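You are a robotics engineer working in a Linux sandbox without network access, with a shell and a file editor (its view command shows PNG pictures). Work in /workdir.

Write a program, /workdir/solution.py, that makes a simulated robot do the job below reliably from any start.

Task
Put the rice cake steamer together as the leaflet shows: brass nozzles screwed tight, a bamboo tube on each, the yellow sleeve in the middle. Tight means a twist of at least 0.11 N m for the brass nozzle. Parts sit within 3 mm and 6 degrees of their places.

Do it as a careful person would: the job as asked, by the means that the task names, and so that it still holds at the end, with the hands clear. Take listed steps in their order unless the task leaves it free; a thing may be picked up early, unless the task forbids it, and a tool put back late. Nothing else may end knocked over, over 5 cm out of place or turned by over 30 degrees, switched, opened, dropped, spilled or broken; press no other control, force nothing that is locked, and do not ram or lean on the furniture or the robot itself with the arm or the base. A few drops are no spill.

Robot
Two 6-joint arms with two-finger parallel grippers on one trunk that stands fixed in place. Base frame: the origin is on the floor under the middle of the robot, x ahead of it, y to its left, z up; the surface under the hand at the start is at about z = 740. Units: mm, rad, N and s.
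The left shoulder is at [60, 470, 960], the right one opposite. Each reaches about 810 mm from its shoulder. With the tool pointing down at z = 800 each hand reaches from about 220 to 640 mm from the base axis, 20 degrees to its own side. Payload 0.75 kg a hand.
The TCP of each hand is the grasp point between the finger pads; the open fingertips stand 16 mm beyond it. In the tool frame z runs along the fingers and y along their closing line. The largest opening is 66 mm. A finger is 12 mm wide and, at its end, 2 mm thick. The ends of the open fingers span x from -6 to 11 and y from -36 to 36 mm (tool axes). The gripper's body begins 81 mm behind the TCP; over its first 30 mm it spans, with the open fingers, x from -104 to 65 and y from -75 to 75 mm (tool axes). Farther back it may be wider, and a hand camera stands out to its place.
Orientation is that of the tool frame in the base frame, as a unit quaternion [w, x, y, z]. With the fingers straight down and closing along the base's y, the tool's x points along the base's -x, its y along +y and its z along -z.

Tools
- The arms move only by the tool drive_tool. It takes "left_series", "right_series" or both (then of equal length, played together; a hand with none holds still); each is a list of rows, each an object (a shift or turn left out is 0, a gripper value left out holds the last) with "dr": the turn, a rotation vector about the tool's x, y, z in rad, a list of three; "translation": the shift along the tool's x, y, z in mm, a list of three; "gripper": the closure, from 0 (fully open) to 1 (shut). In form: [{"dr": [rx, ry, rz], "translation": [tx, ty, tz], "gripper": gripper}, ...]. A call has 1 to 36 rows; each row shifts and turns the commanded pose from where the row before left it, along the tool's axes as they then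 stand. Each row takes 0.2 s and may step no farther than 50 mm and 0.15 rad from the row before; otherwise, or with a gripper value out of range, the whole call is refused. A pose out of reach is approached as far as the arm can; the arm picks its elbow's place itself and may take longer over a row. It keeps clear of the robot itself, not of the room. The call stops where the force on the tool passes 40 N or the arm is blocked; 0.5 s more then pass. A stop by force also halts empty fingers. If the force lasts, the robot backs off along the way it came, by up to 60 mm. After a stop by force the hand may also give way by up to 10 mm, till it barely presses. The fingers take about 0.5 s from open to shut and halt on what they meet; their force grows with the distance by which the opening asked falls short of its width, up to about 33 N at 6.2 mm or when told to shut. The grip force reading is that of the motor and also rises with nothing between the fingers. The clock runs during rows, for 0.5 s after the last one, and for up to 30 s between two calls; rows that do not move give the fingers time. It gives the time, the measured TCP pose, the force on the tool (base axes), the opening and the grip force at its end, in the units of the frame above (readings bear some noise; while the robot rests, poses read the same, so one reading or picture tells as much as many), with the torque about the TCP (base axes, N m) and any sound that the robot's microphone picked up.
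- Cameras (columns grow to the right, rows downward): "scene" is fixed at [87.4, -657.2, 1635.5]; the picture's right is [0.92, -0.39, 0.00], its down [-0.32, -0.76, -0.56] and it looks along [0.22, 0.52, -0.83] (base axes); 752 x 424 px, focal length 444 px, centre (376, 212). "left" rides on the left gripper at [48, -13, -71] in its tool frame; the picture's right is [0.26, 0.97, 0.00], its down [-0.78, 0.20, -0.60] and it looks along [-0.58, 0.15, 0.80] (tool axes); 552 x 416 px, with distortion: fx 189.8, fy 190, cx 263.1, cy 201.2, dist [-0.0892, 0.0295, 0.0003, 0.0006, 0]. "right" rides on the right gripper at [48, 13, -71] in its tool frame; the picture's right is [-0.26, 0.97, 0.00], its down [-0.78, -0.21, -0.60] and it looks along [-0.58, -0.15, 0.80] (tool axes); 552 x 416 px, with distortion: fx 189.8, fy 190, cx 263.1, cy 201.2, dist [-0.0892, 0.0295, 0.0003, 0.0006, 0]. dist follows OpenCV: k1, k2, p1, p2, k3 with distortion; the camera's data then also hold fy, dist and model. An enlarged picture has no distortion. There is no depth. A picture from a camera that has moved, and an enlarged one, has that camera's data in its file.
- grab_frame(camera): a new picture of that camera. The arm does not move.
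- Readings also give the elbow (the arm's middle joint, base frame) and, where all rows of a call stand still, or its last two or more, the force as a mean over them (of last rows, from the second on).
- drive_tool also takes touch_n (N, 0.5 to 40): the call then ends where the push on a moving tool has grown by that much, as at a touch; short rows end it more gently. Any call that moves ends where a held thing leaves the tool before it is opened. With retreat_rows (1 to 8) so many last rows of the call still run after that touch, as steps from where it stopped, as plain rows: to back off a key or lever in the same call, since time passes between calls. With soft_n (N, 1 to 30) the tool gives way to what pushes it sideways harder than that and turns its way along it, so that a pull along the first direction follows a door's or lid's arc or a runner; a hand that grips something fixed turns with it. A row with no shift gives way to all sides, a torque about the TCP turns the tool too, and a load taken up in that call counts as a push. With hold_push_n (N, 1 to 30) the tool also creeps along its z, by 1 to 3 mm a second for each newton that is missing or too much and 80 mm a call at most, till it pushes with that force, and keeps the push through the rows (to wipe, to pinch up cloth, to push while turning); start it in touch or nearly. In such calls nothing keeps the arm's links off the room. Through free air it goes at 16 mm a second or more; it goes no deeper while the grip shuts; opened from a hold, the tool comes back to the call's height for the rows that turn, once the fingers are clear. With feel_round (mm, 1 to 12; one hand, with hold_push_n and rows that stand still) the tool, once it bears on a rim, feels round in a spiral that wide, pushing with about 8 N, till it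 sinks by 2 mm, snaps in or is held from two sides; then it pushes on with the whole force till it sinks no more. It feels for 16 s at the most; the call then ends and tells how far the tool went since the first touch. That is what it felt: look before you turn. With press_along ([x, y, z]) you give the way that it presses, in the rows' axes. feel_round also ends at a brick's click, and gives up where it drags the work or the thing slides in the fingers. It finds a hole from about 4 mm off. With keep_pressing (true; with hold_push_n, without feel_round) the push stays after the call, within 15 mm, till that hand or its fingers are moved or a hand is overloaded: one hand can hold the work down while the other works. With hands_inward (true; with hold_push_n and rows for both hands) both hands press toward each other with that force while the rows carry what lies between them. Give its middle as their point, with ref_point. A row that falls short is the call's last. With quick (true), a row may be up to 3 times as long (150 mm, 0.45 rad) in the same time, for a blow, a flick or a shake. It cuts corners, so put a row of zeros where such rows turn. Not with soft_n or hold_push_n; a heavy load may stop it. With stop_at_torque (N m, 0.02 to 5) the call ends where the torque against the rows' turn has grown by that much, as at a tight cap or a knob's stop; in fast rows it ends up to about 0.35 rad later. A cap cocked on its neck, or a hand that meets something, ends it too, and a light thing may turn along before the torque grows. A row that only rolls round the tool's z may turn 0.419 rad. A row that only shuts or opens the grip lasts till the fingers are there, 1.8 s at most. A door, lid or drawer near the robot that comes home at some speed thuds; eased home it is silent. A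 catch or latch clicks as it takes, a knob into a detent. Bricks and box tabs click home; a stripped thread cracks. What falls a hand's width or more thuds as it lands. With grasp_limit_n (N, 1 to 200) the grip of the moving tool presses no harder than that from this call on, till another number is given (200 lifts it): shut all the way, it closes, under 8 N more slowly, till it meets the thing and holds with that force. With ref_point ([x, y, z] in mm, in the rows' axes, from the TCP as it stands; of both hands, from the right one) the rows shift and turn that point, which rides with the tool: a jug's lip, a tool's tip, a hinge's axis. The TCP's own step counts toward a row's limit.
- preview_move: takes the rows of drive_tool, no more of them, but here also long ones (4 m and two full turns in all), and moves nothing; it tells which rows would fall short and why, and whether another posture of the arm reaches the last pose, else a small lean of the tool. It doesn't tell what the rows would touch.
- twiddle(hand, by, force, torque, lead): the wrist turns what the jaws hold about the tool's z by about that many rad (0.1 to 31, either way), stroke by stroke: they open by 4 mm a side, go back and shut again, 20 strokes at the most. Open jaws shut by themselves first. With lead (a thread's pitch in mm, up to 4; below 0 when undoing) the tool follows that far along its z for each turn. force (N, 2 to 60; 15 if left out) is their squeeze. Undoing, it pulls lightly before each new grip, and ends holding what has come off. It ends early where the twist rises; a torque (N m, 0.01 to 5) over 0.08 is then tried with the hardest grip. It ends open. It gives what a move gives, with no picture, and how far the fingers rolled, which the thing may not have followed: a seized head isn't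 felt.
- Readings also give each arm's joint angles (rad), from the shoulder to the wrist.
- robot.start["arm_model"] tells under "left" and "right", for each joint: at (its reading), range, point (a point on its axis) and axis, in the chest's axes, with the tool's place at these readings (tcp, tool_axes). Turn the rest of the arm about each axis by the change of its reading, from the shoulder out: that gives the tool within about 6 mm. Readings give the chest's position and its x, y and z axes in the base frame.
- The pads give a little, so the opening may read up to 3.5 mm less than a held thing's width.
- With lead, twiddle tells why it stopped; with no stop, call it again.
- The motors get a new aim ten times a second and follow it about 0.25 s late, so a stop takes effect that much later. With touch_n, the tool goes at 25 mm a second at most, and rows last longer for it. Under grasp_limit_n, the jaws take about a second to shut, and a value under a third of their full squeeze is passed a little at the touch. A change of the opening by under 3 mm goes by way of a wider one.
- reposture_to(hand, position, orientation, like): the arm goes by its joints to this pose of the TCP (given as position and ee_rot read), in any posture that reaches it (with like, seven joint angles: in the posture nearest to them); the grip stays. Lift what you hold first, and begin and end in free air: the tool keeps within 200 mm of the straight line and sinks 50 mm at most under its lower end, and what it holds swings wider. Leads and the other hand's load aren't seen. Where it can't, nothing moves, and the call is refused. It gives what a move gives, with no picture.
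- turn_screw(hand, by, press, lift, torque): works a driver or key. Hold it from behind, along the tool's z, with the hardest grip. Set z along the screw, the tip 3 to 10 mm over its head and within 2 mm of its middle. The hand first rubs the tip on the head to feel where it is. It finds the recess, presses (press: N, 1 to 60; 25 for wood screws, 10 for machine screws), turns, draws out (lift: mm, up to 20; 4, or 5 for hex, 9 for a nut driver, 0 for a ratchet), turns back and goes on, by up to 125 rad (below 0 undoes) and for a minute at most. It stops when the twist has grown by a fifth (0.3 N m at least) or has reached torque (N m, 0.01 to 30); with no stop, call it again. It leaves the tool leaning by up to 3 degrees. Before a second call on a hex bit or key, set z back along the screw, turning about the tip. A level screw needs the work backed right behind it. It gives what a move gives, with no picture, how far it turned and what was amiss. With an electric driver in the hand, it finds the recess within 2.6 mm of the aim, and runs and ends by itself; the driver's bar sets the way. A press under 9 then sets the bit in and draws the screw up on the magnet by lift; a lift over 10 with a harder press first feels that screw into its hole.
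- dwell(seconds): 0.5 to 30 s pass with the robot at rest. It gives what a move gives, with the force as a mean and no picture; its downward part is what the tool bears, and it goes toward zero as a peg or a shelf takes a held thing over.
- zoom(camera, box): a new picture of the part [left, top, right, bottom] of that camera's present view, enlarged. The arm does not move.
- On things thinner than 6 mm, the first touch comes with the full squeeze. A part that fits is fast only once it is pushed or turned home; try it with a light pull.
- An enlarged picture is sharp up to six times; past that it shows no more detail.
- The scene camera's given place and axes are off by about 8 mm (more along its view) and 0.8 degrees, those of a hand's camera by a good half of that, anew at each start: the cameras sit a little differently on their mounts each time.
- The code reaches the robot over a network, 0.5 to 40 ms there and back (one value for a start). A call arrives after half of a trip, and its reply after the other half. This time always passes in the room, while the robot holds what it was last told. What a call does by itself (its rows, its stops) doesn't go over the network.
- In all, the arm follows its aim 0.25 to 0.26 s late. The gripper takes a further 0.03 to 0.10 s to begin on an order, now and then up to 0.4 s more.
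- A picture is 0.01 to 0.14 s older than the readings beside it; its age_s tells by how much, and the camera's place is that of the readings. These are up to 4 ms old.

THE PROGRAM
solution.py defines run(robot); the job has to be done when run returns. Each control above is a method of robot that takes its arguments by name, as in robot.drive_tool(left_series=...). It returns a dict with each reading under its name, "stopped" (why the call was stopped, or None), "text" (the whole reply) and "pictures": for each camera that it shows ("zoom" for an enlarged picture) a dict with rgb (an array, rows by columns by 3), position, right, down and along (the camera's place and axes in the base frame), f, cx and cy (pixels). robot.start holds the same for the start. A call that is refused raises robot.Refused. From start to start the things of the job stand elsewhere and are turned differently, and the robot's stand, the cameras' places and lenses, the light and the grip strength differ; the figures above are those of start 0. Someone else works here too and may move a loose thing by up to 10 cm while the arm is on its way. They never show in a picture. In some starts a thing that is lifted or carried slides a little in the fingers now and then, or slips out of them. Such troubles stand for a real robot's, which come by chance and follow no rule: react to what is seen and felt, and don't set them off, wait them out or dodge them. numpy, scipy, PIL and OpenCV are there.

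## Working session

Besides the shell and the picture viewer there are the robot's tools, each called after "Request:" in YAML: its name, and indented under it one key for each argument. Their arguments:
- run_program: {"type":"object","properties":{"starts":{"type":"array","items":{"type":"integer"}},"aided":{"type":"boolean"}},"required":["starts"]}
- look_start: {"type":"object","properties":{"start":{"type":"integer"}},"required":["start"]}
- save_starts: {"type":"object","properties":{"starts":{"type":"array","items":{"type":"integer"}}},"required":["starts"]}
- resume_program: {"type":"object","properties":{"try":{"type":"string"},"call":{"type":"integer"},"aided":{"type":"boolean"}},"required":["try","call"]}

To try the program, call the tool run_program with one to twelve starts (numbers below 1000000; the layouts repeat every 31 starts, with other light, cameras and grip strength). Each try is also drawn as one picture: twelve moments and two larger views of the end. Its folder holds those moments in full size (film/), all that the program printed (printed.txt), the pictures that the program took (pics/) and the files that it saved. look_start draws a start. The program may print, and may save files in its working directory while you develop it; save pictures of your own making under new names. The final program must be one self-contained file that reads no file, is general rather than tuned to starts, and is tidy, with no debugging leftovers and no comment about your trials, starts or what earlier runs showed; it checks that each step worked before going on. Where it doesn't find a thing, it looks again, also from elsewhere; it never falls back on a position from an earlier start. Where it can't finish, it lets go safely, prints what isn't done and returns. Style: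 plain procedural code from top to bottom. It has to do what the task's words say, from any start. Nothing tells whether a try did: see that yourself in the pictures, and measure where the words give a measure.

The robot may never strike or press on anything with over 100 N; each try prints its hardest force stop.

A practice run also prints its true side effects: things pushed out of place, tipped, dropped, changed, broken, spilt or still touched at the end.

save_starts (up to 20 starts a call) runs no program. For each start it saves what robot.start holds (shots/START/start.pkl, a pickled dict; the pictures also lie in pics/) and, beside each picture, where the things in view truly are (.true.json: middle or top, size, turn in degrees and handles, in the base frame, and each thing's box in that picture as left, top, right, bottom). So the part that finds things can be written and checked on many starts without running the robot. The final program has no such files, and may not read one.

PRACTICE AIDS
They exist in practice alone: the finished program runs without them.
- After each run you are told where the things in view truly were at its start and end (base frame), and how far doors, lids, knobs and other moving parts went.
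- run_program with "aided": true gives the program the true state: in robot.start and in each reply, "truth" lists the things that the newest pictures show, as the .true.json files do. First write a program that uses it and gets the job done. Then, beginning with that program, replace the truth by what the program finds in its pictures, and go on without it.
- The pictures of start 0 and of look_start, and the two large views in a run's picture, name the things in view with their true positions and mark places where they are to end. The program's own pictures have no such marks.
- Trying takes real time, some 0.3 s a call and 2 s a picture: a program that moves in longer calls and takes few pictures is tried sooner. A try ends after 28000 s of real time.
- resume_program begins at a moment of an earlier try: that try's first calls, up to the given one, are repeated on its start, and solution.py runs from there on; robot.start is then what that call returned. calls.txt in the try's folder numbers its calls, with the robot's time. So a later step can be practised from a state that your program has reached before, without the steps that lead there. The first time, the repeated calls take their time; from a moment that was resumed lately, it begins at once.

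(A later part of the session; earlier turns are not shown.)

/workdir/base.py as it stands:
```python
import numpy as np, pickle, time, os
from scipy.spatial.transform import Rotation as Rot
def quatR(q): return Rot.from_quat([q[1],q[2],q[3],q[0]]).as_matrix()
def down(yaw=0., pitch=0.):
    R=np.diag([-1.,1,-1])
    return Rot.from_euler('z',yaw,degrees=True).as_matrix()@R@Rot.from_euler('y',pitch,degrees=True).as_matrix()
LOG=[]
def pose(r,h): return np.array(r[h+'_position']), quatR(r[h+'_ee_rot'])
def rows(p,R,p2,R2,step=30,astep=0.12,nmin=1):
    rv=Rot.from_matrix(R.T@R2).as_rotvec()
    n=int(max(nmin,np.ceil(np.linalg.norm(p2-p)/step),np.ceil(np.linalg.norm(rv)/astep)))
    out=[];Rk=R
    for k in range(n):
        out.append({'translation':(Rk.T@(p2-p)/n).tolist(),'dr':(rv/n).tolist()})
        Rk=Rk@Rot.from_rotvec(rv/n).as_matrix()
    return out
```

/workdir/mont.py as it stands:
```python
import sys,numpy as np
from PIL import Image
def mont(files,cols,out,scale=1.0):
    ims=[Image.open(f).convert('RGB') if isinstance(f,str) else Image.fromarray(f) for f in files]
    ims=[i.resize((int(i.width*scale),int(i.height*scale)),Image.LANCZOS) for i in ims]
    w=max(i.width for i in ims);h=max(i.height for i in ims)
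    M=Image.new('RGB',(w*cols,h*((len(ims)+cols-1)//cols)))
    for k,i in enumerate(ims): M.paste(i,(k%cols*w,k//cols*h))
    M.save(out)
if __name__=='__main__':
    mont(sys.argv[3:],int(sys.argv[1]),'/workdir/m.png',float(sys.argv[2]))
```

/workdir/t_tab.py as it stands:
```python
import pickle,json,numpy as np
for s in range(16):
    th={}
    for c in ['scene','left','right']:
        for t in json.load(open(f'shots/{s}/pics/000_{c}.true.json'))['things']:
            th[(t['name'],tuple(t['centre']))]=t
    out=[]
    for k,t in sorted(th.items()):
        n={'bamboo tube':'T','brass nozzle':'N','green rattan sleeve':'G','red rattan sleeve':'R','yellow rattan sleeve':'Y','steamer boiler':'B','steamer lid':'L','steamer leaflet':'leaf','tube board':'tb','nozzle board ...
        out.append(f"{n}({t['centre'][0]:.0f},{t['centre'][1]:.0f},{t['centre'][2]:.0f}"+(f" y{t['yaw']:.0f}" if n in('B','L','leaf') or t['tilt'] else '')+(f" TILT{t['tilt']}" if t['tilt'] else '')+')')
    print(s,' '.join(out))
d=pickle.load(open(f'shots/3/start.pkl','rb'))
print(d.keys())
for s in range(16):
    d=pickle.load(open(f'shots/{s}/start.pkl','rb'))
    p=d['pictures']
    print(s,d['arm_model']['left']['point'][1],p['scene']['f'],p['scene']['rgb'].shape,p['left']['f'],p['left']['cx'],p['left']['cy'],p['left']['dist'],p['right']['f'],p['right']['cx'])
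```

```bash
cd /workdir; ls runs; cat runs/004_start0/printed.txt | head -32
```

```text
002_start0
003_start0
004_start0
004_start10
right [ 300. -450. 1050.] err [ 0.6  0.6 -1.3] [0.57 0.34 0.23] None F [5.4, 0.5, 1.9]
left [472.6 380.7 914.4] err [-4.3 -1.7 -0.4] [-0.62  0.76  0.13] None F [-5.7, 1.2, 0.7]
left [454.2 359.4 940.9] err [ 0.9 -1.3 -7.1] [-0.63  1.    0.53] None F [7.2, -2.2, 0.3]
left [410.7 363.2 933. ] err [ 1.9 -2.  -5.7] [-0.54  0.55 -0.32] None F [6.4, -2.0, -1.9]
left [350.1 329.2 940.3] err [ 1.4 -1.7 -3.3] [-0.71  0.68  0.76] None F [6.8, -2.4, 0.8]
left [372.1 331.  948.5] err [-1.9 -1.  -0.9] [-0.72  0.38 -0.57] None F [-5.4, 2.4, -1.4]
left [411.2 313.5 927.7] err [-2.2 -1.8  0.8] [-0.66  0.74  0.27] None F [-5.2, 3.3, 0.7]
left [347.4 285.  962.3] err [ 0.9 -1.8 -3.3] [-0.19  0.82 -0.58] None F [5.9, -2.4, 1.0]
left [335.9 293.  952.9] err [ 0.7 -1.9 -2.1] [-0.63  0.85  0.39] None F [5.8, -3.1, -0.9]
left [457.9 260.5 959.3] err [-2.2 -1.3 -0.8] [-0.76  0.32  0.05] None F [-7.6, 4.5, -2.0]
left [406.6 236.6 975.3] err [ 0.6 -4.  -7. ] [-0.18  0.91  0.05] None F [8.4, -6.1, 0.6]
left [448.1 231.  919.2] err [-0.9 -2.9 -8.2] [ 0.04  1.18 -0.6 ] None F [8.0, -4.9, 0.0]
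left [458.3 178.9 986.1] err [-0.6  1.5 -0.7] [-0.6   0.24 -0.25] None F [-8.7, 5.4, -1.9]
left [331.1 174.4 964.6] err [ 3.2 -0.8 -5.5] [ 0.26  0.58 -0.18] None F [7.0, -5.2, -0.7]
left [362.3 158.9 963.9] err [-0.6  1.7  0.8] [-0.22 -0.03 -0.26] None F [-7.3, 4.4, -1.0]
left [402.3 135.  989.5] err [-1.   0.3  1.6] [-0.36  0.55  0.35] None F [-7.9, 7.2, -2.7]
left [431.  111.5 991.9] err [-2.7  0.5  2.3] [-0.59 -0.64 -2.28] None F [-2.5, 3.0, 0.0]
left [366.8 133.6 976.9] err [-0.5  2.4 -9.1] [-0.05  0.34 -1.98] None F [8.9, -9.4, 1.1]
left [453.8  81.8 916.5] err [-5.   1.4  0.8] [-0.22 -0.01 -2.23] None F [-8.7, 8.5, -0.3]
left [356.8 103.5 939.6] err [-1.7  3.6 -7.8] [ 0.22  0.17 -1.77] None F [4.9, -8.0, 0.4]
left [345.9  71.3 963.3] err [-4.7  5.9  0.6] [-0.22 -0.55 -2.54] None F [-7.7, 9.3, -2.3]
left [394.7  69.2 986.7] err [-15.7   4.   -0.4] [-1.6  -2.08 -8.87] None F [-1.0, 0.6, 0.7]
left [411.6  34.5 919.6] err [-21.1   2.1 -16.4] [-0.04 -0.5  -8.74] None F [8.0, -11.3, 0.1]
left [341.   13.4 925.8] err [-23.5  14.9 -12.1] [-0.02 -1.24 -8.16] None F [-3.1, 4.5, -2.4]
left [386.4 -10.3 942.1] err [-28.3   9.2 -16.3] [-0.16 -0.23 -7.67] None F [2.3, -4.6, -1.9]
left [456.    1.2 972.6] err [-98.2  -0.8 -36.8] [-0.44 -0.31 21.3 ] None F [-2.6, 2.9, -0.4]
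left [346.5 -27.9 920.3] err [-82.7 -39.4 -33.6] [-1.03 -0.65 21.01] None F [-2.7, 6.4, 1.1]
left [416.5 -47.2 997.2] err [-135.8  -17.3  -99.5] [ -1.97 -14.66 -18.45] None F [-1.4, 4.7, 0.7]
left [419.5 -36.4 991.8] err [-133.6  -17.8 -113.4] [ -0.87 -13.18 -18.52] None F [6.5, -14.2, 0.3]
left [403.3 -93.4 921.3] err [-121.5   17.2  -55.5] [ -6.3  -13.7   15.42] None F [-0.9, -0.1, 2.1]
left [374.3 -66.9 976.9] err [-141.6   13.   -79.9] [ -5.04 -13.08  14.94] None F [2.7, -11.4, -0.2]
left [ 300.  450. 1050.] err [-233.8 -126.5 -154.4] [ -6.79 -13.93  11.28] None F [-0.4, -4.5, -0.6]
```

```bash
cd /workdir; cat > kin.py <<'E'
import numpy as np,pickle
from scipy.spatial.transform import Rotation as Rot
from base import *
def fk(m,q):
    R=np.eye(3);t=np.zeros(3)
    for a,p,q0,qi in zip(m['axis'],m['point'],m['at'],q):
        a=np.array(a,float);n=np.linalg.norm(a)
        if n==0: continue
        Ri=Rot.from_rotvec(a/n*(qi-q0)).as_matrix();p=np.array(p)
        t=t+R@(p-Ri@p);R=R@Ri
    A=Rot.from_matrix(np.array(m['tool_axes']).T).as_matrix()
    return R@np.array(m['tcp'])+t+[0,0,960],R@A
if __name__=='__main__':
  for s in (0,10):
    log=pickle.load(open(f'runs/004_start{s}/log.pkl','rb'))
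    M=log[0][1]['arm_model']
    for h in('left','right'):
        E=[];C=[]
        for hh,r,g in log:
            if hh!=h: continue
            p,R=fk(M[h],r[h+'_joint angles']);p0,R0=pose(r,h)
            E.append(np.r_[p-p0,np.degrees(Rot.from_matrix(R@R0.T).as_rotvec())])
            c=g['pictures'][h]
            C.append(np.r_[R0.T@(c['position']-p0),R0.T@c['right'],R0.T@c['down'],R0.T@c['along']])
        print(h,np.round(np.abs(E).max(0),2),np.round(np.mean(C,0),4),np.round(np.std(C,0),3)[:4])
        m=M[h]
        # zero configuration
        R=np.eye(3);t=np.zeros(3)
        for a,p,q0 in zip(m['axis'],m['point'],m['at']):
            a=np.array(a,float);n=np.linalg.norm(a)
            if n==0: continue
            p=np.array(p);print('   ',np.round(R@p+t,1),np.round(R@a,3))
            Ri=Rot.from_rotvec(a/n*(0-q0)).as_matrix()
            t=t+R@(p-Ri@p);R=R@Ri
        p,R=fk(m,np.zeros(7));print('   tcp',np.round(p,1),np.round(R.T,3).tolist())
E
python3 kin.py
```

```text
left [0.62 0.73 0.77 0.17 0.17 0.14] [ 4.79685e+01 -1.32991e+01 -7.06871e+01  2.57400e-01  9.66300e-01
 -1.20000e-03 -7.75400e-01  2.05800e-01 -5.97000e-01 -5.76600e-01
  1.54600e-01  8.02200e-01] [0.299 0.224 0.232 0.001]
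    [ 60. 470. -48.] [ 0.  0. -1.]
    [ 60. 470.   0.] [0. 1. 0.]
    [119.6 470.  300. ] [ 0.  1. -0.]
    [119.5 470.  500. ] [-0. -0. -1.]
    [119.6 470.  600. ] [ 0.  1. -0.]
    [119.6 470.  704.7] [-0. -0. -1.]
   tcp [ 119.6  470.  1759.7] [[1.0, -0.001, 0.001], [0.001, 1.0, 0.0], [-0.001, -0.0, 1.0]]
right [0.77 0.57 0.88 0.16 0.19 0.16] [ 4.76526e+01  1.27499e+01 -7.07616e+01 -2.54600e-01  9.67000e-01
 -7.00000e-04 -7.75500e-01 -2.04600e-01 -5.97200e-01 -5.77700e-01
 -1.51600e-01  8.02100e-01] [0.251 0.295 0.197 0.001]
    [  60.  -470.   -48.1] [0. 0. 1.]
    [  60. -470.    0.] [0. 1. 0.]
    [ 119.5 -470.   300. ] [ 0.  1. -0.]
    [ 119.5 -470.   500. ] [0. 0. 1.]
    [ 119.5 -470.   600. ] [-0.  1. -0.]
    [ 119.5 -470.   704.8] [0. 0. 1.]
   tcp [ 119.4 -470.  1759.7] [[1.0, 0.001, 0.001], [-0.001, 1.0, -0.0], [-0.001, 0.0, 1.0]]
left [0.55 0.5  0.73 0.09 0.13 0.12] [ 4.57343e+01 -1.21529e+01 -6.81856e+01  2.55100e-01  9.66900e-01
  4.00000e-04 -7.75900e-01  2.05000e-01 -5.96600e-01 -5.77000e-01
  1.51800e-01  8.02500e-01] [0.164 0.278 0.147 0.001]
    [ 60. 470. -48.] [ 0.  0. -1.]
    [ 60. 470.   0.] [-0.  1.  0.]
    [119.6 470.  300. ] [-0.  1.  0.]
    [119.5 470.  500. ] [ 0.  0. -1.]
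    [119.5 470.  599.9] [-0.  1. -0.]
    [119.5 470.  704.7] [ 0. -0. -1.]
   tcp [ 119.4  470.1 1759.7] [[1.0, -0.001, 0.001], [0.001, 1.0, -0.0], [-0.001, 0.0, 1.0]]
right [0.65 0.77 0.68 0.11 0.2  0.15] [ 4.80527e+01  1.30189e+01 -7.07143e+01 -2.56700e-01  9.66500e-01
  6.00000e-04 -7.76000e-01 -2.05700e-01 -5.96300e-01 -5.76200e-01
 -1.53600e-01  8.02800e-01] [0.248 0.249 0.194 0.001]
    [  60. -470.  -48.] [0. 0. 1.]
    [  60. -470.    0.] [-0.  1.  0.]
    [ 119.6 -470.   300. ] [-0.  1. -0.]
    [ 119.6 -470.   500. ] [0. 0. 1.]
    [ 119.6 -470.1  600. ] [-0.  1.  0.]
    [ 119.6 -470.   704.7] [0. 0. 1.]
   tcp [ 119.6 -470.  1759.7] [[1.0, 0.001, 0.001], [-0.001, 1.0, -0.0], [-0.001, 0.0, 1.0]]
```

```bash
cd /workdir; cat > sfm.py <<'E'
import numpy as np,pickle,cv2,sys
from scipy.spatial.transform import Rotation as Rot
from scipy.optimize import least_squares
from scipy import sparse
from base import *
def Kd(c): return np.array([[c['f'],0,c['cx']],[0,c.get('fy',c['f']),c['cy']],[0,0,1]]),np.array(c.get('dist',np.zeros(5)),float)
def camR(c): return Rot.from_matrix(np.array([c['right'],c['down'],c['along']]).T).as_matrix()
s=int(sys.argv[1])
log=pickle.load(open(f'runs/004_start{s}/log.pkl','rb'))
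V=[(h,r,g['pictures'][h]) for h,r,g in log if h in('left','right')]
mask={}
for h in('left','right'):
    st=np.array([c['rgb'].mean(2) for hh,r,c in V if hh==h])
    m=(np.percentile(st,75,axis=0)<75).astype(np.uint8)
    mask[h]=255*(1-cv2.dilate(m,np.ones((11,11),np.uint8)))
sift=cv2.SIFT_create(3000,contrastThreshold=0.01)
F=[]
for h,r,c in V:
    g=cv2.cvtColor(c['rgb'],cv2.COLOR_RGB2GRAY)
    k,d=sift.detectAndCompute(g,mask[h])
    K,D=Kd(c)
    uv=np.array([x.pt for x in k]);n=cv2.undistortPointsIter(uv[:,None],K,D,None,None,(3,50,1e-9))[:,0]
    F.append((np.c_[n,np.ones(len(n))],d))
print(np.mean([len(f[0]) for f in F]))
bf=cv2.BFMatcher()
pairs=[]
for i in range(len(V)):
  for j in range(i+1,len(V)):
    ci,cj=V[i][2],V[j][2]
    b=np.linalg.norm(ci['position']-cj['position'])
    if b>300: continue
    m=[(a.queryIdx,a.trainIdx) for a,b2 in bf.knnMatch(F[i][1],F[j][1],k=2) if a.distance<0.7*b2.distance]
    if len(m)<15: continue
    m=np.array(m);a=F[i][0][m[:,0]];b_=F[j][0][m[:,1]]
    t=cj['position']-ci['position'];da=a@camR(ci).T;db=b_@camR(cj).T
    n=np.cross(t,da);n/=np.linalg.norm(n,axis=1)[:,None]
    ok=np.abs((n*db).sum(1)/np.linalg.norm(db,axis=1))<0.2
    if ok.sum()<15: continue
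    m=m[ok];a=a[ok];b_=b_[ok]
    E,inl=cv2.findEssentialMat(a[:,:2],b_[:,:2],np.eye(3),cv2.RANSAC,0.999,0.8/190)
    inl=inl[:,0]>0
    if inl.sum()>=15: pairs.append((i,j,m[inl]))
print(len(pairs))
par={}
def find(x):
    while par.setdefault(x,x)!=x: par[x]=par[par[x]];x=par[x]
    return x
for i,j,m in pairs:
    for a,b in m: par[find((i,a))]=find((j,b))
tr={}
for x in list(par): tr.setdefault(find(x),[]).append(x)
T=[t for t in tr.values() if len(t)>=3 and len({i for i,_ in t})==len(t)]
obs=np.array([(k,i,*F[i][0][a][:2]) for k,t in enumerate(T) for i,a in t])
print(len(T),len(obs),np.bincount(obs[:,1].astype(int)))
pickle.dump((obs,[(h,r,{k:v for k,v in c.items() if k!='rgb'}) for h,r,c in V]),open(f'obs{s}.pkl','wb'))
E
time python3 sfm.py 10; time python3 sfm.py 0
```

```text
706.3
486
1038 5401 [ 27  38  64  45  23  35  45  51  73  87  58  68  63  91 149  63 108  80
  61  96 108  84  46 115 119  49  48  73  25  92 174  25 100  23  65 144
 226 129 270  23 143 239 201 123 158  31 114 153 196 130 195  95 124 114
  27   1  63   1  29   1]
821.4166666666666
543
1117 5866 [ 14  57  57  81  25  28   0  87  57  88  78  84  90  36 199 106 107 175
  56 134 151 108 112 194 171 109 116 156  73  93 118  49  98  54  98 134
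 147 120 198  60 140 177 167 109 206  74 118 118 184 148 160  95  78  93
  20   0  49   9   3]
real	0m44.099s
user	0m56.473s
sys	0m2.577s

real	1m6.533s
user	1m26.175s
sys	0m1.871s
```

```bash
cd /workdir; cat > ba.py <<'E'
import numpy as np,pickle,cv2,sys
from scipy.spatial.transform import Rotation as Rot
from scipy.optimize import least_squares
from base import *
np.set_printoptions(suppress=True,precision=2,linewidth=160)
def camR(c): return Rot.from_matrix(np.array([c['right'],c['down'],c['along']]).T).as_matrix()
PT=np.array([[0,0,0],[0,0,0],[59.55,0,300],[59.55,0,500],[59.55,0,600],[59.55,0,704.7]])
def FK(h,q):
    sg=1 if h=='left' else -1
    ax=np.array([[0,0,-sg],[0,1,0],[0,1,0],[0,0,-sg],[0,1,0],[0,0,-sg]],float)
    n=len(q);R=np.tile(np.eye(3),(n,1,1));t=np.tile([60.,470*sg,960],(n,1));J=[]
    for k in range(6):
        J.append((t+R@PT[k],R@ax[k]))
        Ri=Rot.from_rotvec(q[:,k,None]*ax[k]).as_matrix()
        t=t+np.einsum('nij,nj->ni',R,PT[k]-Ri@PT[k]);R=R@Ri
    return t+R@np.array([59.55,0,799.7]),R,J
def grav(h,q):
    p,R,J=FK(h,q)
    coms=[(1,0.8,(J[1][0]+J[2][0])*.5),(2,0.7,(J[2][0]+J[4][0])*.5),(5,0.9,J[4][0]*.55+p*.45-R[:,:,0]*15)]
    T=np.zeros((len(q),6))
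    for k in range(6):
        for l,m,c in coms:
            if l>=k: T[:,k]+=(np.cross(c-J[k][0],[0,0,-9.81*m/1000])*J[k][1]).sum(1)
    return T
s=int(sys.argv[1])
obs,V=pickle.load(open(f'obs{s}.pkl','rb'))
pi=obs[:,0].astype(int);ci=obs[:,1].astype(int);uv=obs[:,2:]
H=np.array([v[0] for v in V]);Q=np.array([np.array(v[1][v[0]+'_joint angles'])[[0,1,3,4,5,6]] for v in V])
P0=np.array([v[2]['position'] for v in V]);R0=np.array([camR(v[2]) for v in V])
G=np.zeros_like(Q);DQ=np.zeros_like(Q);TP=np.zeros((len(V),3));TR=np.zeros((len(V),3,3))
for h in('left','right'):
    m=H==h;G[m]=grav(h,Q[m]);TP[m],TR[m],_=FK(h,Q[m]);DQ[m]=np.sign(np.diff(Q[m],axis=0,prepend=Q[m][:1]))
LP=np.einsum('nji,nj->ni',TR,P0-TP);LR=TR.transpose(0,2,1)@R0
def cams(x):
    P=np.zeros_like(P0);R=np.zeros_like(R0);tp=P.copy();tR=R.copy()
    for k,h in enumerate(('left','right')):
        y=x[k*NP:(k+1)*NP];m=H==h
        dq=np.radians(y[:6]+y[12:18]*G[m]+y[18:24]*DQ[m]+y[24:30]*np.tanh(G[m]/0.03))
        p,r,_=FK(h,Q[m]+dq);tp[m]=p;tR[m]=r
        P[m]=p+np.einsum('nij,nj->ni',r,LP[m]+y[6:9]);R[m]=r@Rot.from_rotvec(np.radians(y[9:12])).as_matrix()@LR[m]
    return P,R,tp,tR
NP=30
def tri(P,R,w):
    d=np.einsum('nij,nj->ni',R[ci],np.c_[uv,np.ones(len(uv))]);d/=np.linalg.norm(d,axis=1)[:,None]
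    A=(np.eye(3)-d[:,:,None]*d[:,None,:])*w[:,None,None];b=np.einsum('nij,nj->ni',A,P[ci])
    n=pi.max()+1
    AA=np.stack([np.bincount(pi,A.reshape(-1,9)[:,k],n) for k in range(9)],1).reshape(-1,3,3)+1e-9*np.eye(3)
    bb=np.stack([np.bincount(pi,b[:,k],n) for k in range(3)],1)
    X=np.linalg.solve(AA,bb[...,None])[...,0]
    v=X[pi]-P[ci];dist=np.linalg.norm(v,axis=1)
    return X,np.cross(v/dist[:,None],d)*190,dist
def fit(free,x,iters=12,cf=None,sig=None):
    cf=cf or cams
    w=np.ones(len(uv));wd=w.copy()
    for it in range(iters):
        X,e,dist=tri(*cf(x)[:2],w*wd);en=np.linalg.norm(e,axis=1);wd=(300/np.clip(dist,100,3000))**2
        sc=max(0.4,np.median(en)*1.5);w=1/(1+(en/sc)**2)
        f=lambda x:np.r_[(tri(*cf(x)[:2],w*wd)[1]*np.sqrt(w)[:,None]).ravel()/0.5,x[free]/sig[free]]
        r=f(x);J=np.empty((len(r),len(free)),np.float32)
        for k,i in enumerate(free):
            y=x.copy();y[i]+=1e-3;J[:,k]=(f(y)-r)/1e-3
        A=(J.T.astype(float)@J);x=x.copy();x[free]-=np.linalg.solve(A,J.T@r)
    print('median px',np.median(en),np.percentile(en,[75,90]));return x,X,np.sqrt(np.diag(np.linalg.inv(A)))
sig=np.tile(np.r_[[3]*6,[4]*3,[.5]*3,[1]*6,[.5]*6,[.5]*6],2)
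x=np.zeros(2*NP)
print('raw',np.median(np.linalg.norm(tri(P0,R0,np.ones(len(uv)))[1],axis=1)))
for name,idx in(('offs',list(range(12))),('grav',list(range(18))),('all',list(range(30)))):
    free=np.array(idx+[i+NP for i in idx]);x,X,sd=fit(free,x,sig=sig);print(name)
    for k in range(2): print(x[k*NP:(k+1)*NP][:len(idx)].reshape(-1,6))
    print('sd',sd[:len(idx)].reshape(-1,6))
    hh,ee=np.histogram(X[:,2],np.arange(700,800,3));print([(int(e),int(a)) for a,e in zip(hh,ee) if a>8])
P,R,tp,tR=cams(x)
print(np.c_[TP,tp-TP,np.degrees(Rot.from_matrix(tR@TR.transpose(0,2,1)).as_rotvec()),G][::4])
def cf(y):
    y=y.reshape(-1,6);return P+y[:,:3],Rot.from_rotvec(np.radians(y[:,3:])).as_matrix()@R
y,X,sd=fit(np.arange(len(V)*6),np.zeros(len(V)*6),5,cf,np.tile([3,3,3,1,1,1.],len(V)))
print('free dev rms',y.reshape(-1,6).std(0),np.median(sd.reshape(-1,6),0))
E
time python3 ba.py 10
```

```text
raw 2.228294077952114
median px 0.22777395248343524 [0.51 2.39]
offs
[[ -0.17  -0.01  -0.16  -0.83   0.14  -0.28]
 [  4.87  -5.19 -13.5    0.08  -0.53   0.02]]
[[-0.27 -0.17 -0.33  1.66 -1.05 -0.91]
 [-4.1  -0.22  3.08 -0.05 -0.04 -0.03]]
sd [[0.02 0.05 0.05 0.02 0.05 0.49]
 [0.24 0.49 0.34 0.04 0.04 0.49]]
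[(733, 11), (736, 22), (739, 62), (742, 56), (745, 41), (748, 47), (751, 36), (754, 27), (757, 23), (760, 17), (763, 16), (766, 15), (769, 16), (772, 13), (781, 14), (784, 14), (787, 12), (793, 11)]
median px 0.22364471806508432 [0.5  2.29]
grav
[[ -0.24   0.28   0.04  -0.79   0.09  -0.3 ]
 [  5.05  -5.21 -13.25   0.07  -0.56   0.02]
 [  0.    -0.01  -0.07   0.05   0.05   0.1 ]]
[[-0.27  0.13 -1.02  1.66 -1.13 -0.93]
 [-4.18 -0.22  4.05 -0.04 -0.08 -0.04]
 [ 0.   -0.02  0.18  0.32 -0.16 -0.36]]
sd [[0.03 0.19 0.24 0.03 0.06 0.49]
 [0.31 0.5  0.73 0.04 0.04 0.49]
 [1.   0.01 0.06 0.1  0.14 0.95]]
[(733, 16), (736, 54), (739, 59), (742, 44), (745, 37), (748, 44), (751, 36), (754, 22), (757, 16), (760, 20), (763, 16), (766, 16), (769, 12), (775, 9), (778, 12), (781, 13), (784, 13), (787, 10), (793, 10), (796, 13)]
median px 0.20419356301945887 [0.48 2.33]
all
[[ -0.31   0.46   0.06  -0.76   0.06  -0.35]
 [  5.09  -4.97 -13.73   0.1   -0.53   0.02]
 [  0.    -0.03  -0.09  -0.32   0.08   0.01]
 [ -0.01  -0.01  -0.02  -0.02  -0.01  -0.01]
 [  0.     0.01   0.     0.04  -0.01   0.11]]
[[-0.31  0.45 -1.26  1.7  -1.27 -1.01]
 [-4.28  0.11  2.69 -0.    0.03 -0.05]
 [ 0.   -0.04  0.23 -0.32 -0.42 -0.02]
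 [-0.02 -0.03 -0.05 -0.04 -0.03  0.01]
 [ 0.    0.01 -0.04  0.02  0.01 -0.22]]
sd [[0.04 0.54 0.56 0.03 0.06 0.49]
 [0.33 0.5  0.78 0.04 0.04 0.49]
 [1.   0.01 0.07 0.13 0.19 1.  ]
 [0.01 0.01 0.02 0.01 0.01 0.01]
 [0.5  0.49 0.49 0.01 0.02 0.11]]
[(733, 14), (736, 65), (739, 59), (742, 37), (745, 37), (748, 47), (751, 33), (754, 22), (757, 14), (760, 22), (763, 16), (766, 16), (769, 12), (778, 12), (781, 14), (784, 15), (790, 9), (793, 9), (796, 11)]
[[ 470.42  381.65  916.26    1.68    4.56   -1.22    0.67   -0.03   -0.3     0.      6.54    3.47    0.01    0.04    0.  ]
 [ 368.11  331.01  949.59    1.74    4.     -1.87    0.57   -0.09   -0.31    0.      5.69    3.2    -0.17   -0.21    0.  ]
 [ 454.45  259.88  961.12    2.84    3.78   -0.87    0.55   -0.2    -0.05    0.      7.91    3.47    0.04   -0.2     0.  ]
 [ 332.33  174.24  960.86    3.9     3.1    -1.67    0.5    -0.4    -0.19    0.      6.74    3.41   -0.14   -0.16   -0.  ]
 [ 367.05  132.24  969.82    4.1     2.85   -0.97    0.45   -0.41    0.03    0.      8.18    3.46   -0.01   -0.21    0.  ]
 [ 373.37   71.76  980.67    4.      2.83   -1.65    0.43   -0.48    0.2     0.      8.92    3.36   -0.09   -0.14    0.  ]
 [ 350.9    -4.98  936.91    4.86    2.77   -1.33    0.38   -0.56    0.18    0.      9.25    3.56   -0.01    0.      0.  ]
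 [ 273.49  -77.55  869.63    5.51    1.98   -0.71    0.29   -0.65    0.06    0.      9.59    3.72    0.13    0.08   -0.01]
 [ 474.54 -342.43  963.7     4.55    5.27   -0.56    2.31   -0.78    0.47    0.      7.13    3.58    0.02   -0.05    0.  ]
 [ 392.24 -300.38  921.93    5.09    5.76    1.31    1.95   -0.81   -0.07    0.      5.28    3.46   -0.1     0.15    0.  ]
 [ 388.71 -225.08  979.47    2.8     5.89   -0.74    2.59   -0.1     0.35    0.      7.28    3.44   -0.02   -0.21    0.  ]
 [ 471.05 -137.    914.73    2.61    6.29    1.1     2.32   -0.14    0.43    0.      8.35    3.76    0.04    0.12   -0.  ]
 [ 387.85  -73.14  904.4     1.99    6.58    1.04    2.28    0.21    0.29    0.      8.09    3.7     0.07    0.11   -0.  ]
 [ 459.63  -44.06  932.52    2.21    5.4     3.6     2.59   -0.36    0.64    0.      9.34    3.58   -0.15    0.03    0.01]
 [ 472.9   -45.18  887.88    2.29    5.62    2.6     2.49   -0.15    0.73    0.      9.43    3.61    0.01   -0.02   -0.  ]]
median px 0.16249608268315072 [0.35 0.91]
free dev rms [0.93 0.95 2.39 0.3  0.54 0.13] [1.01 1.02 1.02 0.17 0.21 0.14]
real	0m25.848s
user	0m26.112s
sys	0m2.807s
```

```bash
cd /workdir; python3 ba.py 0; cat > t_f.py <<'E'
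import pickle,numpy as np,cv2
from base import *
from mont import mont
ims=[]
for s in range(16):
    d=pickle.load(open(f'shots/{s}/start.pkl','rb'))
    o=[]
    for h in('left','right'):
        p,R=pose(d,h);c=d['pictures'][h]
        o+= [np.round(R.T@(c['position']-p),1).tolist(),np.round(R.T@c['along'],3).tolist(),d[h+'_opening']]
    print(s,o)
    if s in(0,10,3,7): ims+=[d['pictures']['left']['rgb'],d['pictures']['right']['rgb']]
mont(ims[::2]+ims[1::2],4,'m.png',0.75)
E
python3 t_f.py
```

```text
raw 2.9073942959282326
median px 0.5564730090633349 [1.17 3.57]
offs
[[-0.07 -0.37  0.64  0.57 -1.74  1.23]
 [ 3.99 -1.62 -4.59 -0.4  -0.31  0.03]]
[[ 0.47  0.64 -1.62 -2.14  2.46  3.86]
 [ 3.44 -0.08 -7.47 -0.37 -0.05  0.06]]
sd [[0.02 0.04 0.05 0.02 0.05 0.49]
 [0.21 0.49 0.39 0.03 0.03 0.49]]
[(739, 22), (742, 34), (745, 76), (748, 63), (751, 51), (754, 42), (757, 36), (760, 38), (763, 21), (766, 19), (769, 19), (772, 23), (775, 13), (778, 19), (781, 11), (784, 11), (787, 13), (790, 9), (793, 13)]
median px 0.5082823913184329 [1.1 3.7]
grav
[[-0.07  0.3  -3.46  0.49 -1.83  1.2 ]
 [ 2.7  -0.58 -3.8  -0.33 -0.13 -0.03]
 [ 0.   -0.05  1.13  0.12 -1.45 -0.72]]
[[ 0.45  0.73 -1.9  -2.08  2.35  3.82]
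 [ 2.18  0.78  0.02 -0.25 -0.07  0.08]
 [ 0.   -0.02  0.05  0.82  1.05  0.89]]
sd [[0.03 0.14 0.21 0.02 0.05 0.49]
 [0.27 0.49 0.63 0.03 0.04 0.49]
 [1.   0.01 0.05 0.08 0.1  0.88]]
[(733, 13), (736, 33), (739, 53), (742, 71), (745, 61), (748, 47), (751, 41), (754, 32), (757, 30), (760, 21), (763, 13), (766, 17), (769, 15), (772, 23), (775, 14), (781, 16), (784, 9), (787, 11), (790, 9), (793, 9), (796, 19)]
median px 0.40493670444474394 [0.93 2.73]
all
[[-0.22  0.22 -1.93  0.61 -1.85  1.04]
 [ 1.8   0.25 -2.4  -0.24 -0.14  0.  ]
 [ 0.   -0.04  0.77  0.09 -0.93  0.1 ]
 [-0.01 -0.34 -0.42 -0.04 -0.06 -0.18]
 [ 0.    0.01 -0.05 -0.02  0.06  0.47]]
[[ 0.17  1.03 -1.97 -1.92  2.16  3.47]
 [ 1.4   1.36  0.24 -0.2   0.21  0.03]
 [ 0.   -0.03  0.04  0.55  0.12  0.06]
 [-0.04 -0.06 -0.08 -0.13 -0.07 -0.07]
 [ 0.    0.03 -0.05  0.01  0.15  0.46]]
sd [[0.03 0.52 0.54 0.03 0.05 0.49]
 [0.29 0.49 0.69 0.03 0.04 0.49]
 [1.   0.01 0.05 0.13 0.17 1.  ]
 [0.   0.01 0.01 0.01 0.01 0.01]
 [0.5  0.49 0.49 0.02 0.02 0.07]]
[(727, 9), (730, 9), (733, 34), (736, 73), (739, 68), (742, 44), (745, 40), (748, 36), (751, 38), (754, 28), (757, 21), (760, 17), (763, 19), (766, 17), (769, 20), (772, 13), (775, 11), (778, 16), (781, 9), (784, 11), (787, 12), (790, 19), (796, 19)]
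[[ 467.7   378.67  913.74    2.67   -0.78   -3.41   -0.6    -0.98    1.62    0.      6.55    3.45    0.02    0.03    0.  ]
 [ 369.88  329.91  947.59    1.45   -1.02   -3.08   -0.17   -0.78    1.73    0.      5.75    3.19   -0.17   -0.22    0.  ]
 [ 455.77  259.52  958.3     1.2    -1.13   -3.73   -0.73   -0.92    1.25    0.      7.96    3.47    0.04   -0.2     0.  ]
 [ 334.22  173.71  959.49    3.51   -3.42   -4.4    -0.52   -0.53    1.94    0.      6.79    3.41   -0.13   -0.17   -0.  ]
 [ 366.18  135.8   968.16    2.73   -3.39   -5.47   -0.94   -0.64    1.36    0.      8.09    3.47    0.01   -0.21    0.  ]
 [ 378.8    73.05  985.94    2.45   -3.63   -1.46   -1.04   -0.38    1.31    0.      8.9     3.36   -0.09   -0.12    0.  ]
 [ 358.02    0.64  935.84    2.02   -3.51   -8.04   -0.6     0.26    1.53    0.      9.26    3.55   -0.01   -0.      0.  ]
 [ 282.03  -75.71  865.44    1.55   -3.52   -2.26   -1.3     0.15    0.97    0.      9.61    3.72    0.14    0.09   -0.01]
 [ 474.23 -340.47  962.23    2.79   -4.51    3.77   -2.66   -0.22   -3.21    0.      7.13    3.58    0.01   -0.05    0.  ]
 [ 393.68 -299.49  921.31    3.33   -3.93    2.59   -2.21    0.69   -2.34    0.      5.28    3.46   -0.11    0.15    0.  ]
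 [ 387.09 -224.09  980.48    4.25   -4.29    3.57   -3.49   -1.24   -2.81    0.      7.25    3.44   -0.03   -0.21    0.  ]
 [ 469.5  -134.35  917.91    1.57   -4.17    2.21   -2.25   -0.1    -3.      0.      8.33    3.77    0.03    0.13    0.  ]
 [ 387.78  -71.99  907.42    4.2    -3.9     2.31   -2.18   -0.81   -2.9     0.      8.07    3.71    0.07    0.11   -0.  ]
 [ 457.79  -43.7   929.43    0.57   -6.53   -0.89   -3.2     0.1    -2.86    0.      9.31    3.61   -0.15    0.02    0.01]
 [ 463.23  -36.16  897.9     0.79   -6.06    0.71   -2.34   -0.19   -3.47    0.      9.41    3.62    0.02    0.      0.  ]]
median px 0.16687939795888984 [0.35 1.11]
free dev rms [0.68 0.84 1.91 0.27 0.31 0.15] [0.93 0.97 1.02 0.14 0.2  0.12]
0 [[48.2, -13.4, -70.6], [-0.577, 0.154, 0.802], 65.7, [47.8, 12.6, -70.7], [-0.577, -0.15, 0.803], 66.2]
1 [[47.5, -13.1, -70.5], [-0.577, 0.154, 0.802], 66.0, [47.9, 13.3, -70.7], [-0.576, -0.152, 0.803], 66.1]
2 [[47.6, -12.4, -70.8], [-0.576, 0.152, 0.804], 66.0, [48.2, 13.4, -70.5], [-0.577, -0.156, 0.802], 65.8]
3 [[48.1, -12.4, -70.8], [-0.577, 0.152, 0.803], 66.0, [47.9, 12.3, -70.7], [-0.576, -0.156, 0.803], 65.7]
4 [[48.6, -13.3, -70.5], [-0.577, 0.152, 0.803], 65.8, [47.6, 12.4, -70.7], [-0.576, -0.154, 0.803], 66.0]
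5 [[47.9, -12.5, -70.5], [-0.577, 0.153, 0.802], 66.2, [48.6, 12.6, -70.8], [-0.578, -0.154, 0.802], 66.0]
6 [[48.3, -13.3, -70.9], [-0.578, 0.153, 0.801], 65.9, [47.6, 12.4, -70.8], [-0.577, -0.153, 0.802], 66.0]
7 [[48.1, -13.1, -70.9], [-0.575, 0.156, 0.803], 66.0, [47.7, 12.9, -70.8], [-0.576, -0.152, 0.804], 65.7]
8 [[47.5, -12.8, -70.4], [-0.577, 0.152, 0.803], 65.9, [48.4, 13.1, -70.5], [-0.575, -0.153, 0.803], 66.0]
9 [[47.4, -12.9, -70.6], [-0.577, 0.153, 0.802], 66.0, [48.0, 13.0, -70.7], [-0.577, -0.153, 0.803], 66.1]
10 [[45.9, -12.4, -68.2], [-0.576, 0.153, 0.803], 65.7, [48.4, 13.1, -70.6], [-0.577, -0.154, 0.803], 66.1]
11 [[48.5, -12.8, -70.5], [-0.578, 0.154, 0.801], 65.9, [48.0, 12.4, -70.7], [-0.577, -0.152, 0.802], 65.8]
12 [[48.2, -12.6, -70.7], [-0.576, 0.154, 0.803], 66.0, [49.3, 12.6, -70.0], [-0.576, -0.153, 0.803], 66.0]
13 [[47.5, -12.4, -70.7], [-0.576, 0.155, 0.802], 66.4, [48.6, 12.9, -70.7], [-0.577, -0.153, 0.803], 66.0]
14 [[47.9, -12.9, -70.4], [-0.577, 0.155, 0.802], 65.8, [47.9, 13.1, -70.8], [-0.575, -0.153, 0.804], 65.9]
15 [[47.7, -12.1, -70.5], [-0.577, 0.154, 0.802], 66.0, [48.4, 12.3, -70.7], [-0.578, -0.153, 0.802], 65.9]
```

View /workdir/m.png

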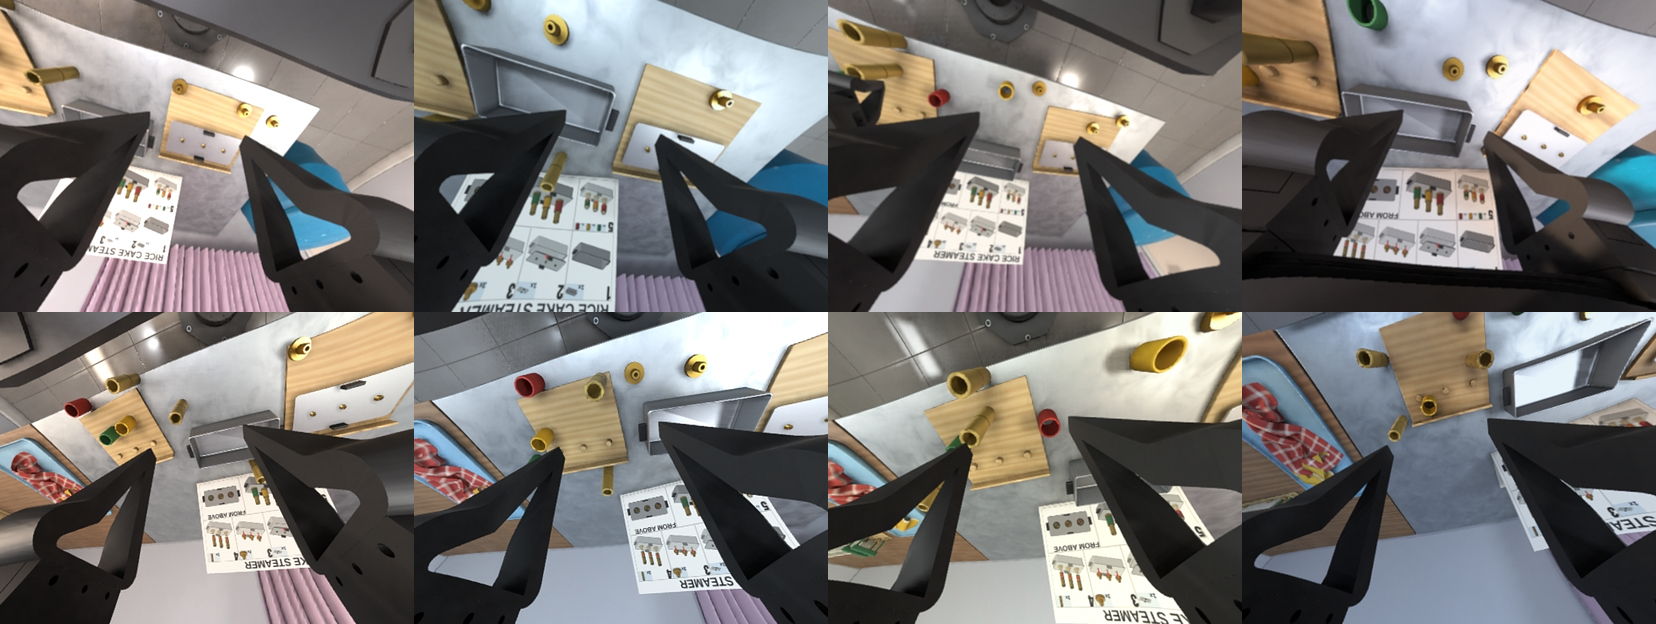

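```bash
cd /workdir; stat -c '%y %n' runs/004_start*/solution.py runs/004_start*/log.pkl; mkdir -p src
cat > src/a_core.py <<'E'
import numpy as np
import cv2
from types import SimpleNamespace as Bag
from scipy.spatial.transform import Rotation

SIDE = {"left": 1, "right": -1}
SHOULDER_X, SHOULDER_Y, SHOULDER_Z = 60.0, 470.0, 960.0
ELBOW_OFFSET, UPPER_ARM, FOREARM, HAND = 59.55, 300.0, 300.0, 199.7
JOINT_LOW = np.array([-3.0, -1.7, 0.45, -2.9, 0.15, -2.95])
JOINT_HIGH = np.array([3.0, 1.2, 2.9, 2.9, 2.15, 2.95])
X, Y, Z = np.eye(3)
S = Bag()


def unit(v):
    return v / np.linalg.norm(v, axis=-1, keepdims=True)


def turn(vector):
    return cv2.Rodrigues(np.asarray(vector, float))[0]


def turn_vector(R):
    return Rotation.from_matrix(R).as_rotvec()


def frame(R, p):
    T = np.eye(4)
    T[:3, :3], T[:3, 3] = R, p
    return T


def shifted(T, shift):
    return frame(T[:3, :3], T[:3, 3] + shift)


def apply(T, points):
    return points @ T[:3, :3].T + T[:3, 3]


def inverse(T):
    return frame(T[:3, :3].T, -T[:3, :3].T @ T[:3, 3])


def pointing(heading, lean=0.0, roll=0.0):
    return turn(heading * Z) @ turn((np.pi - lean) * Y) @ turn(roll * Z)


def shoulder(hand):
    return np.array([SHOULDER_X, SIDE[hand] * SHOULDER_Y, SHOULDER_Z])


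def bearing(hand, p):
    d = p[:2] - shoulder(hand)[:2]
    return np.arctan2(d[1], d[0])


def forward(hand, q):
    s = -SIDE[hand]
    upper = turn(s * q[0] * Z) @ turn(q[1] * Y)
    fore = upper @ turn(q[2] * Y)
    R = fore @ turn(s * q[3] * Z) @ turn(q[4] * Y) @ turn(s * q[5] * Z)
    return frame(R, shoulder(hand) + upper @ [ELBOW_OFFSET, 0, UPPER_ARM] + FOREARM * fore[:, 2] + HAND * R[:, 2])


def backward(hand, T):
    s = -SIDE[hand]
    w = T[:3, 3] - HAND * T[:3, 2] - shoulder(hand)
    span, upper = np.linalg.norm(w), np.hypot(ELBOW_OFFSET, UPPER_ARM)
    if not 100 < span < upper + FOREARM:
        return None
    waist, slope = np.arctan2(w[1], w[0]), np.arctan2(np.hypot(w[0], w[1]), w[2])
    first = slope - np.arccos((upper**2 + span**2 - FOREARM**2) / (2 * upper * span))
    first -= np.arctan2(ELBOW_OFFSET, UPPER_ARM)
    second = slope + np.arccos((FOREARM**2 + span**2 - upper**2) / (2 * FOREARM * span))
    M = (turn(waist * Z) @ turn(second * Y)).T @ T[:3, :3]
    return np.array([s * waist, first, second - first, s * np.arctan2(M[1, 2], M[0, 2]),
                     np.arccos(np.clip(M[2, 2], -1, 1)), s * np.arctan2(M[2, 1], -M[2, 0])])
E
cat > exp.py <<'E'
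import pickle,time
np.set_printoptions(suppress=True,precision=2,linewidth=170)
def rpose(r,h):
    q=r[h+'_ee_rot'];return frame(Rotation.from_quat([*q[1:],q[0]]).as_matrix(),r[h+'_position'])
def jq(r,h): return np.array(r[h+'_joint angles'])[[0,1,3,4,5,6]]
def rows(A,B,step=30,astep=0.12):
    rv=turn_vector(A[:3,:3].T@B[:3,:3]);d=B[:3,3]-A[:3,3]
    n=int(max(1,np.ceil(np.linalg.norm(d)/step),np.ceil(np.linalg.norm(rv)/astep)))
    return [{'translation':((A[:3,:3]@turn(rv*k/n)).T@d/n).tolist(),'dr':(rv/n).tolist()} for k in range(n)]
def run(robot):
    r=robot.start
    cmd={h:rpose(r,h) for h in ('left','right')}
    log=[('start',r,r)]
    def mv(h,T,extra=[],**k):
        nonlocal r
        q=backward(h,T);assert q is not None and (q>JOINT_LOW).all() and (q<JOINT_HIGH).all(),(T,q)
        r=robot.drive_tool(**{h+'_series':rows(cmd[h],T)+extra},**k)
        cmd[h]=T
        print(h,T[:3,3],'e',rpose(r,h)[:3,3]-T[:3,3],'eq',1000*(q-backward(h,rpose(r,h))),r[h+'_wrist_force'],r['stopped'] or '')
    def shot(h,P=None,half=60):
        nonlocal r
        r=robot.dwell(seconds=0.5)
        g=robot.grab_frame(camera=h);log.append((h,r,g))
        if P is not None:
            c=g['pictures'][h];v=np.array([c['right'],c['down'],c['along']])@(np.array(P)-c['position'])
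            u=v[:2]/v[2]*c['f']+[c['cx'],c['cy']]
            g=robot.zoom(camera=h,box=[int(max(0,u[0]-half)),int(max(0,u[1]-half*.75)),int(min(552,u[0]+half)),int(min(416,u[1]+half*.75))]);log.append((h,r,g))
    for x in (560,570,575,580,585,590,595,600,604):
        T=frame(pointing(0),[60+x,-470,760+0]);T[2,3]=900;T[0,3]=60+np.sqrt(x*x-140**2)
        print(x,backward('right',T),robot.preview_move(right_series=rows(cmd['right'],T,step=2000,astep=3))['text'])
    mv('right',frame(pointing(0),[300,-450,1050]))
    p=np.array([430.,170,930]);R=pointing(-0.6)
    mv('left',frame(R,p))
    for d in ([0,0,-20],[0,0,-5],[0,0,2],[0,0,2],[0,0,2],[0,0,2],[0,0,20],[0,0,-30],[20,20,0],[-1,-1,0],[-1,-1,0],[-1,-1,0],[-20,-20,0],[20,-20,0],[-20,20,0]):
        p=p+d;mv('left',frame(R,p))
    for k in range(4):
        r=robot.dwell(seconds=1.0);print(rpose(r,'left')[:3,3]-p,1000*(backward('left',cmd['left'])-backward('left',rpose(r,'left'))))
    D=np.radians
    # lid
    for p,hd,ln,P,half in (([440,167,850],0,0,[468,167,765],110),([430,120,840],-50,-10,[468,167,765],100),([440,230,860],-90,0,[468,167,765],100),([385,130,810],0,55,[440,167,765],70),([400,167,820],0,30,[468,167,765],50),([440,167,900],0,0,None,0)):
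        mv('left',frame(pointing(D(hd),D(ln)),p));shot('left',P,half)
    for p,hd,ln,P,half in (([335,243,850],0,0,[323,243,767],50),([340,243,850],-60,20,[323,243,767],50),([320,380,815],-90,50,[323,243,767],35),([320,330,900],-90,0,None,0)):
        mv('left',frame(pointing(D(hd),D(ln)),p));shot('left',P,half)
    mv('left',frame(pointing(0),[300,450,1050]))
    for p,hd,ln,P,half in (([400,-229,950],0,0,[352,-229,820],60),([370,-400,890],0,0,[350,-420,790],90),([340,-420,890],0,30,[350,-420,790],80),([340,-290,930],70,35,[352,-229,810],90),([440,-170,930],45,0,[482,-120,790],130),([480,-170,930],0,0,[482,-120,790],130),([480,-230,900],90,20,[482,-200,790],90),([480,-120,960],20,35,[720,-75,870],110)):
        mv('right',frame(pointing(D(hd),D(ln)),p));shot('right',P,half)
    for g in (0,0.25,0.5,0.75,1):
        r=robot.drive_tool(right_series=[{'gripper':g}]);print(r['right_opening'],r['right_grasp_force'],r['time'])
        shot('right')
    pickle.dump(log,open('log.pkl','wb'))
E
cat src/a_core.py exp.py > solution.py
```

```text
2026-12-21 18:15:55.556776245 +0000 runs/004_start0/solution.py
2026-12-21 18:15:55.426150994 +0000 runs/004_start10/solution.py
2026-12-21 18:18:37.703035636 +0000 runs/004_start0/log.pkl
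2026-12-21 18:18:35.943035636 +0000 runs/004_start10/log.pkl
```

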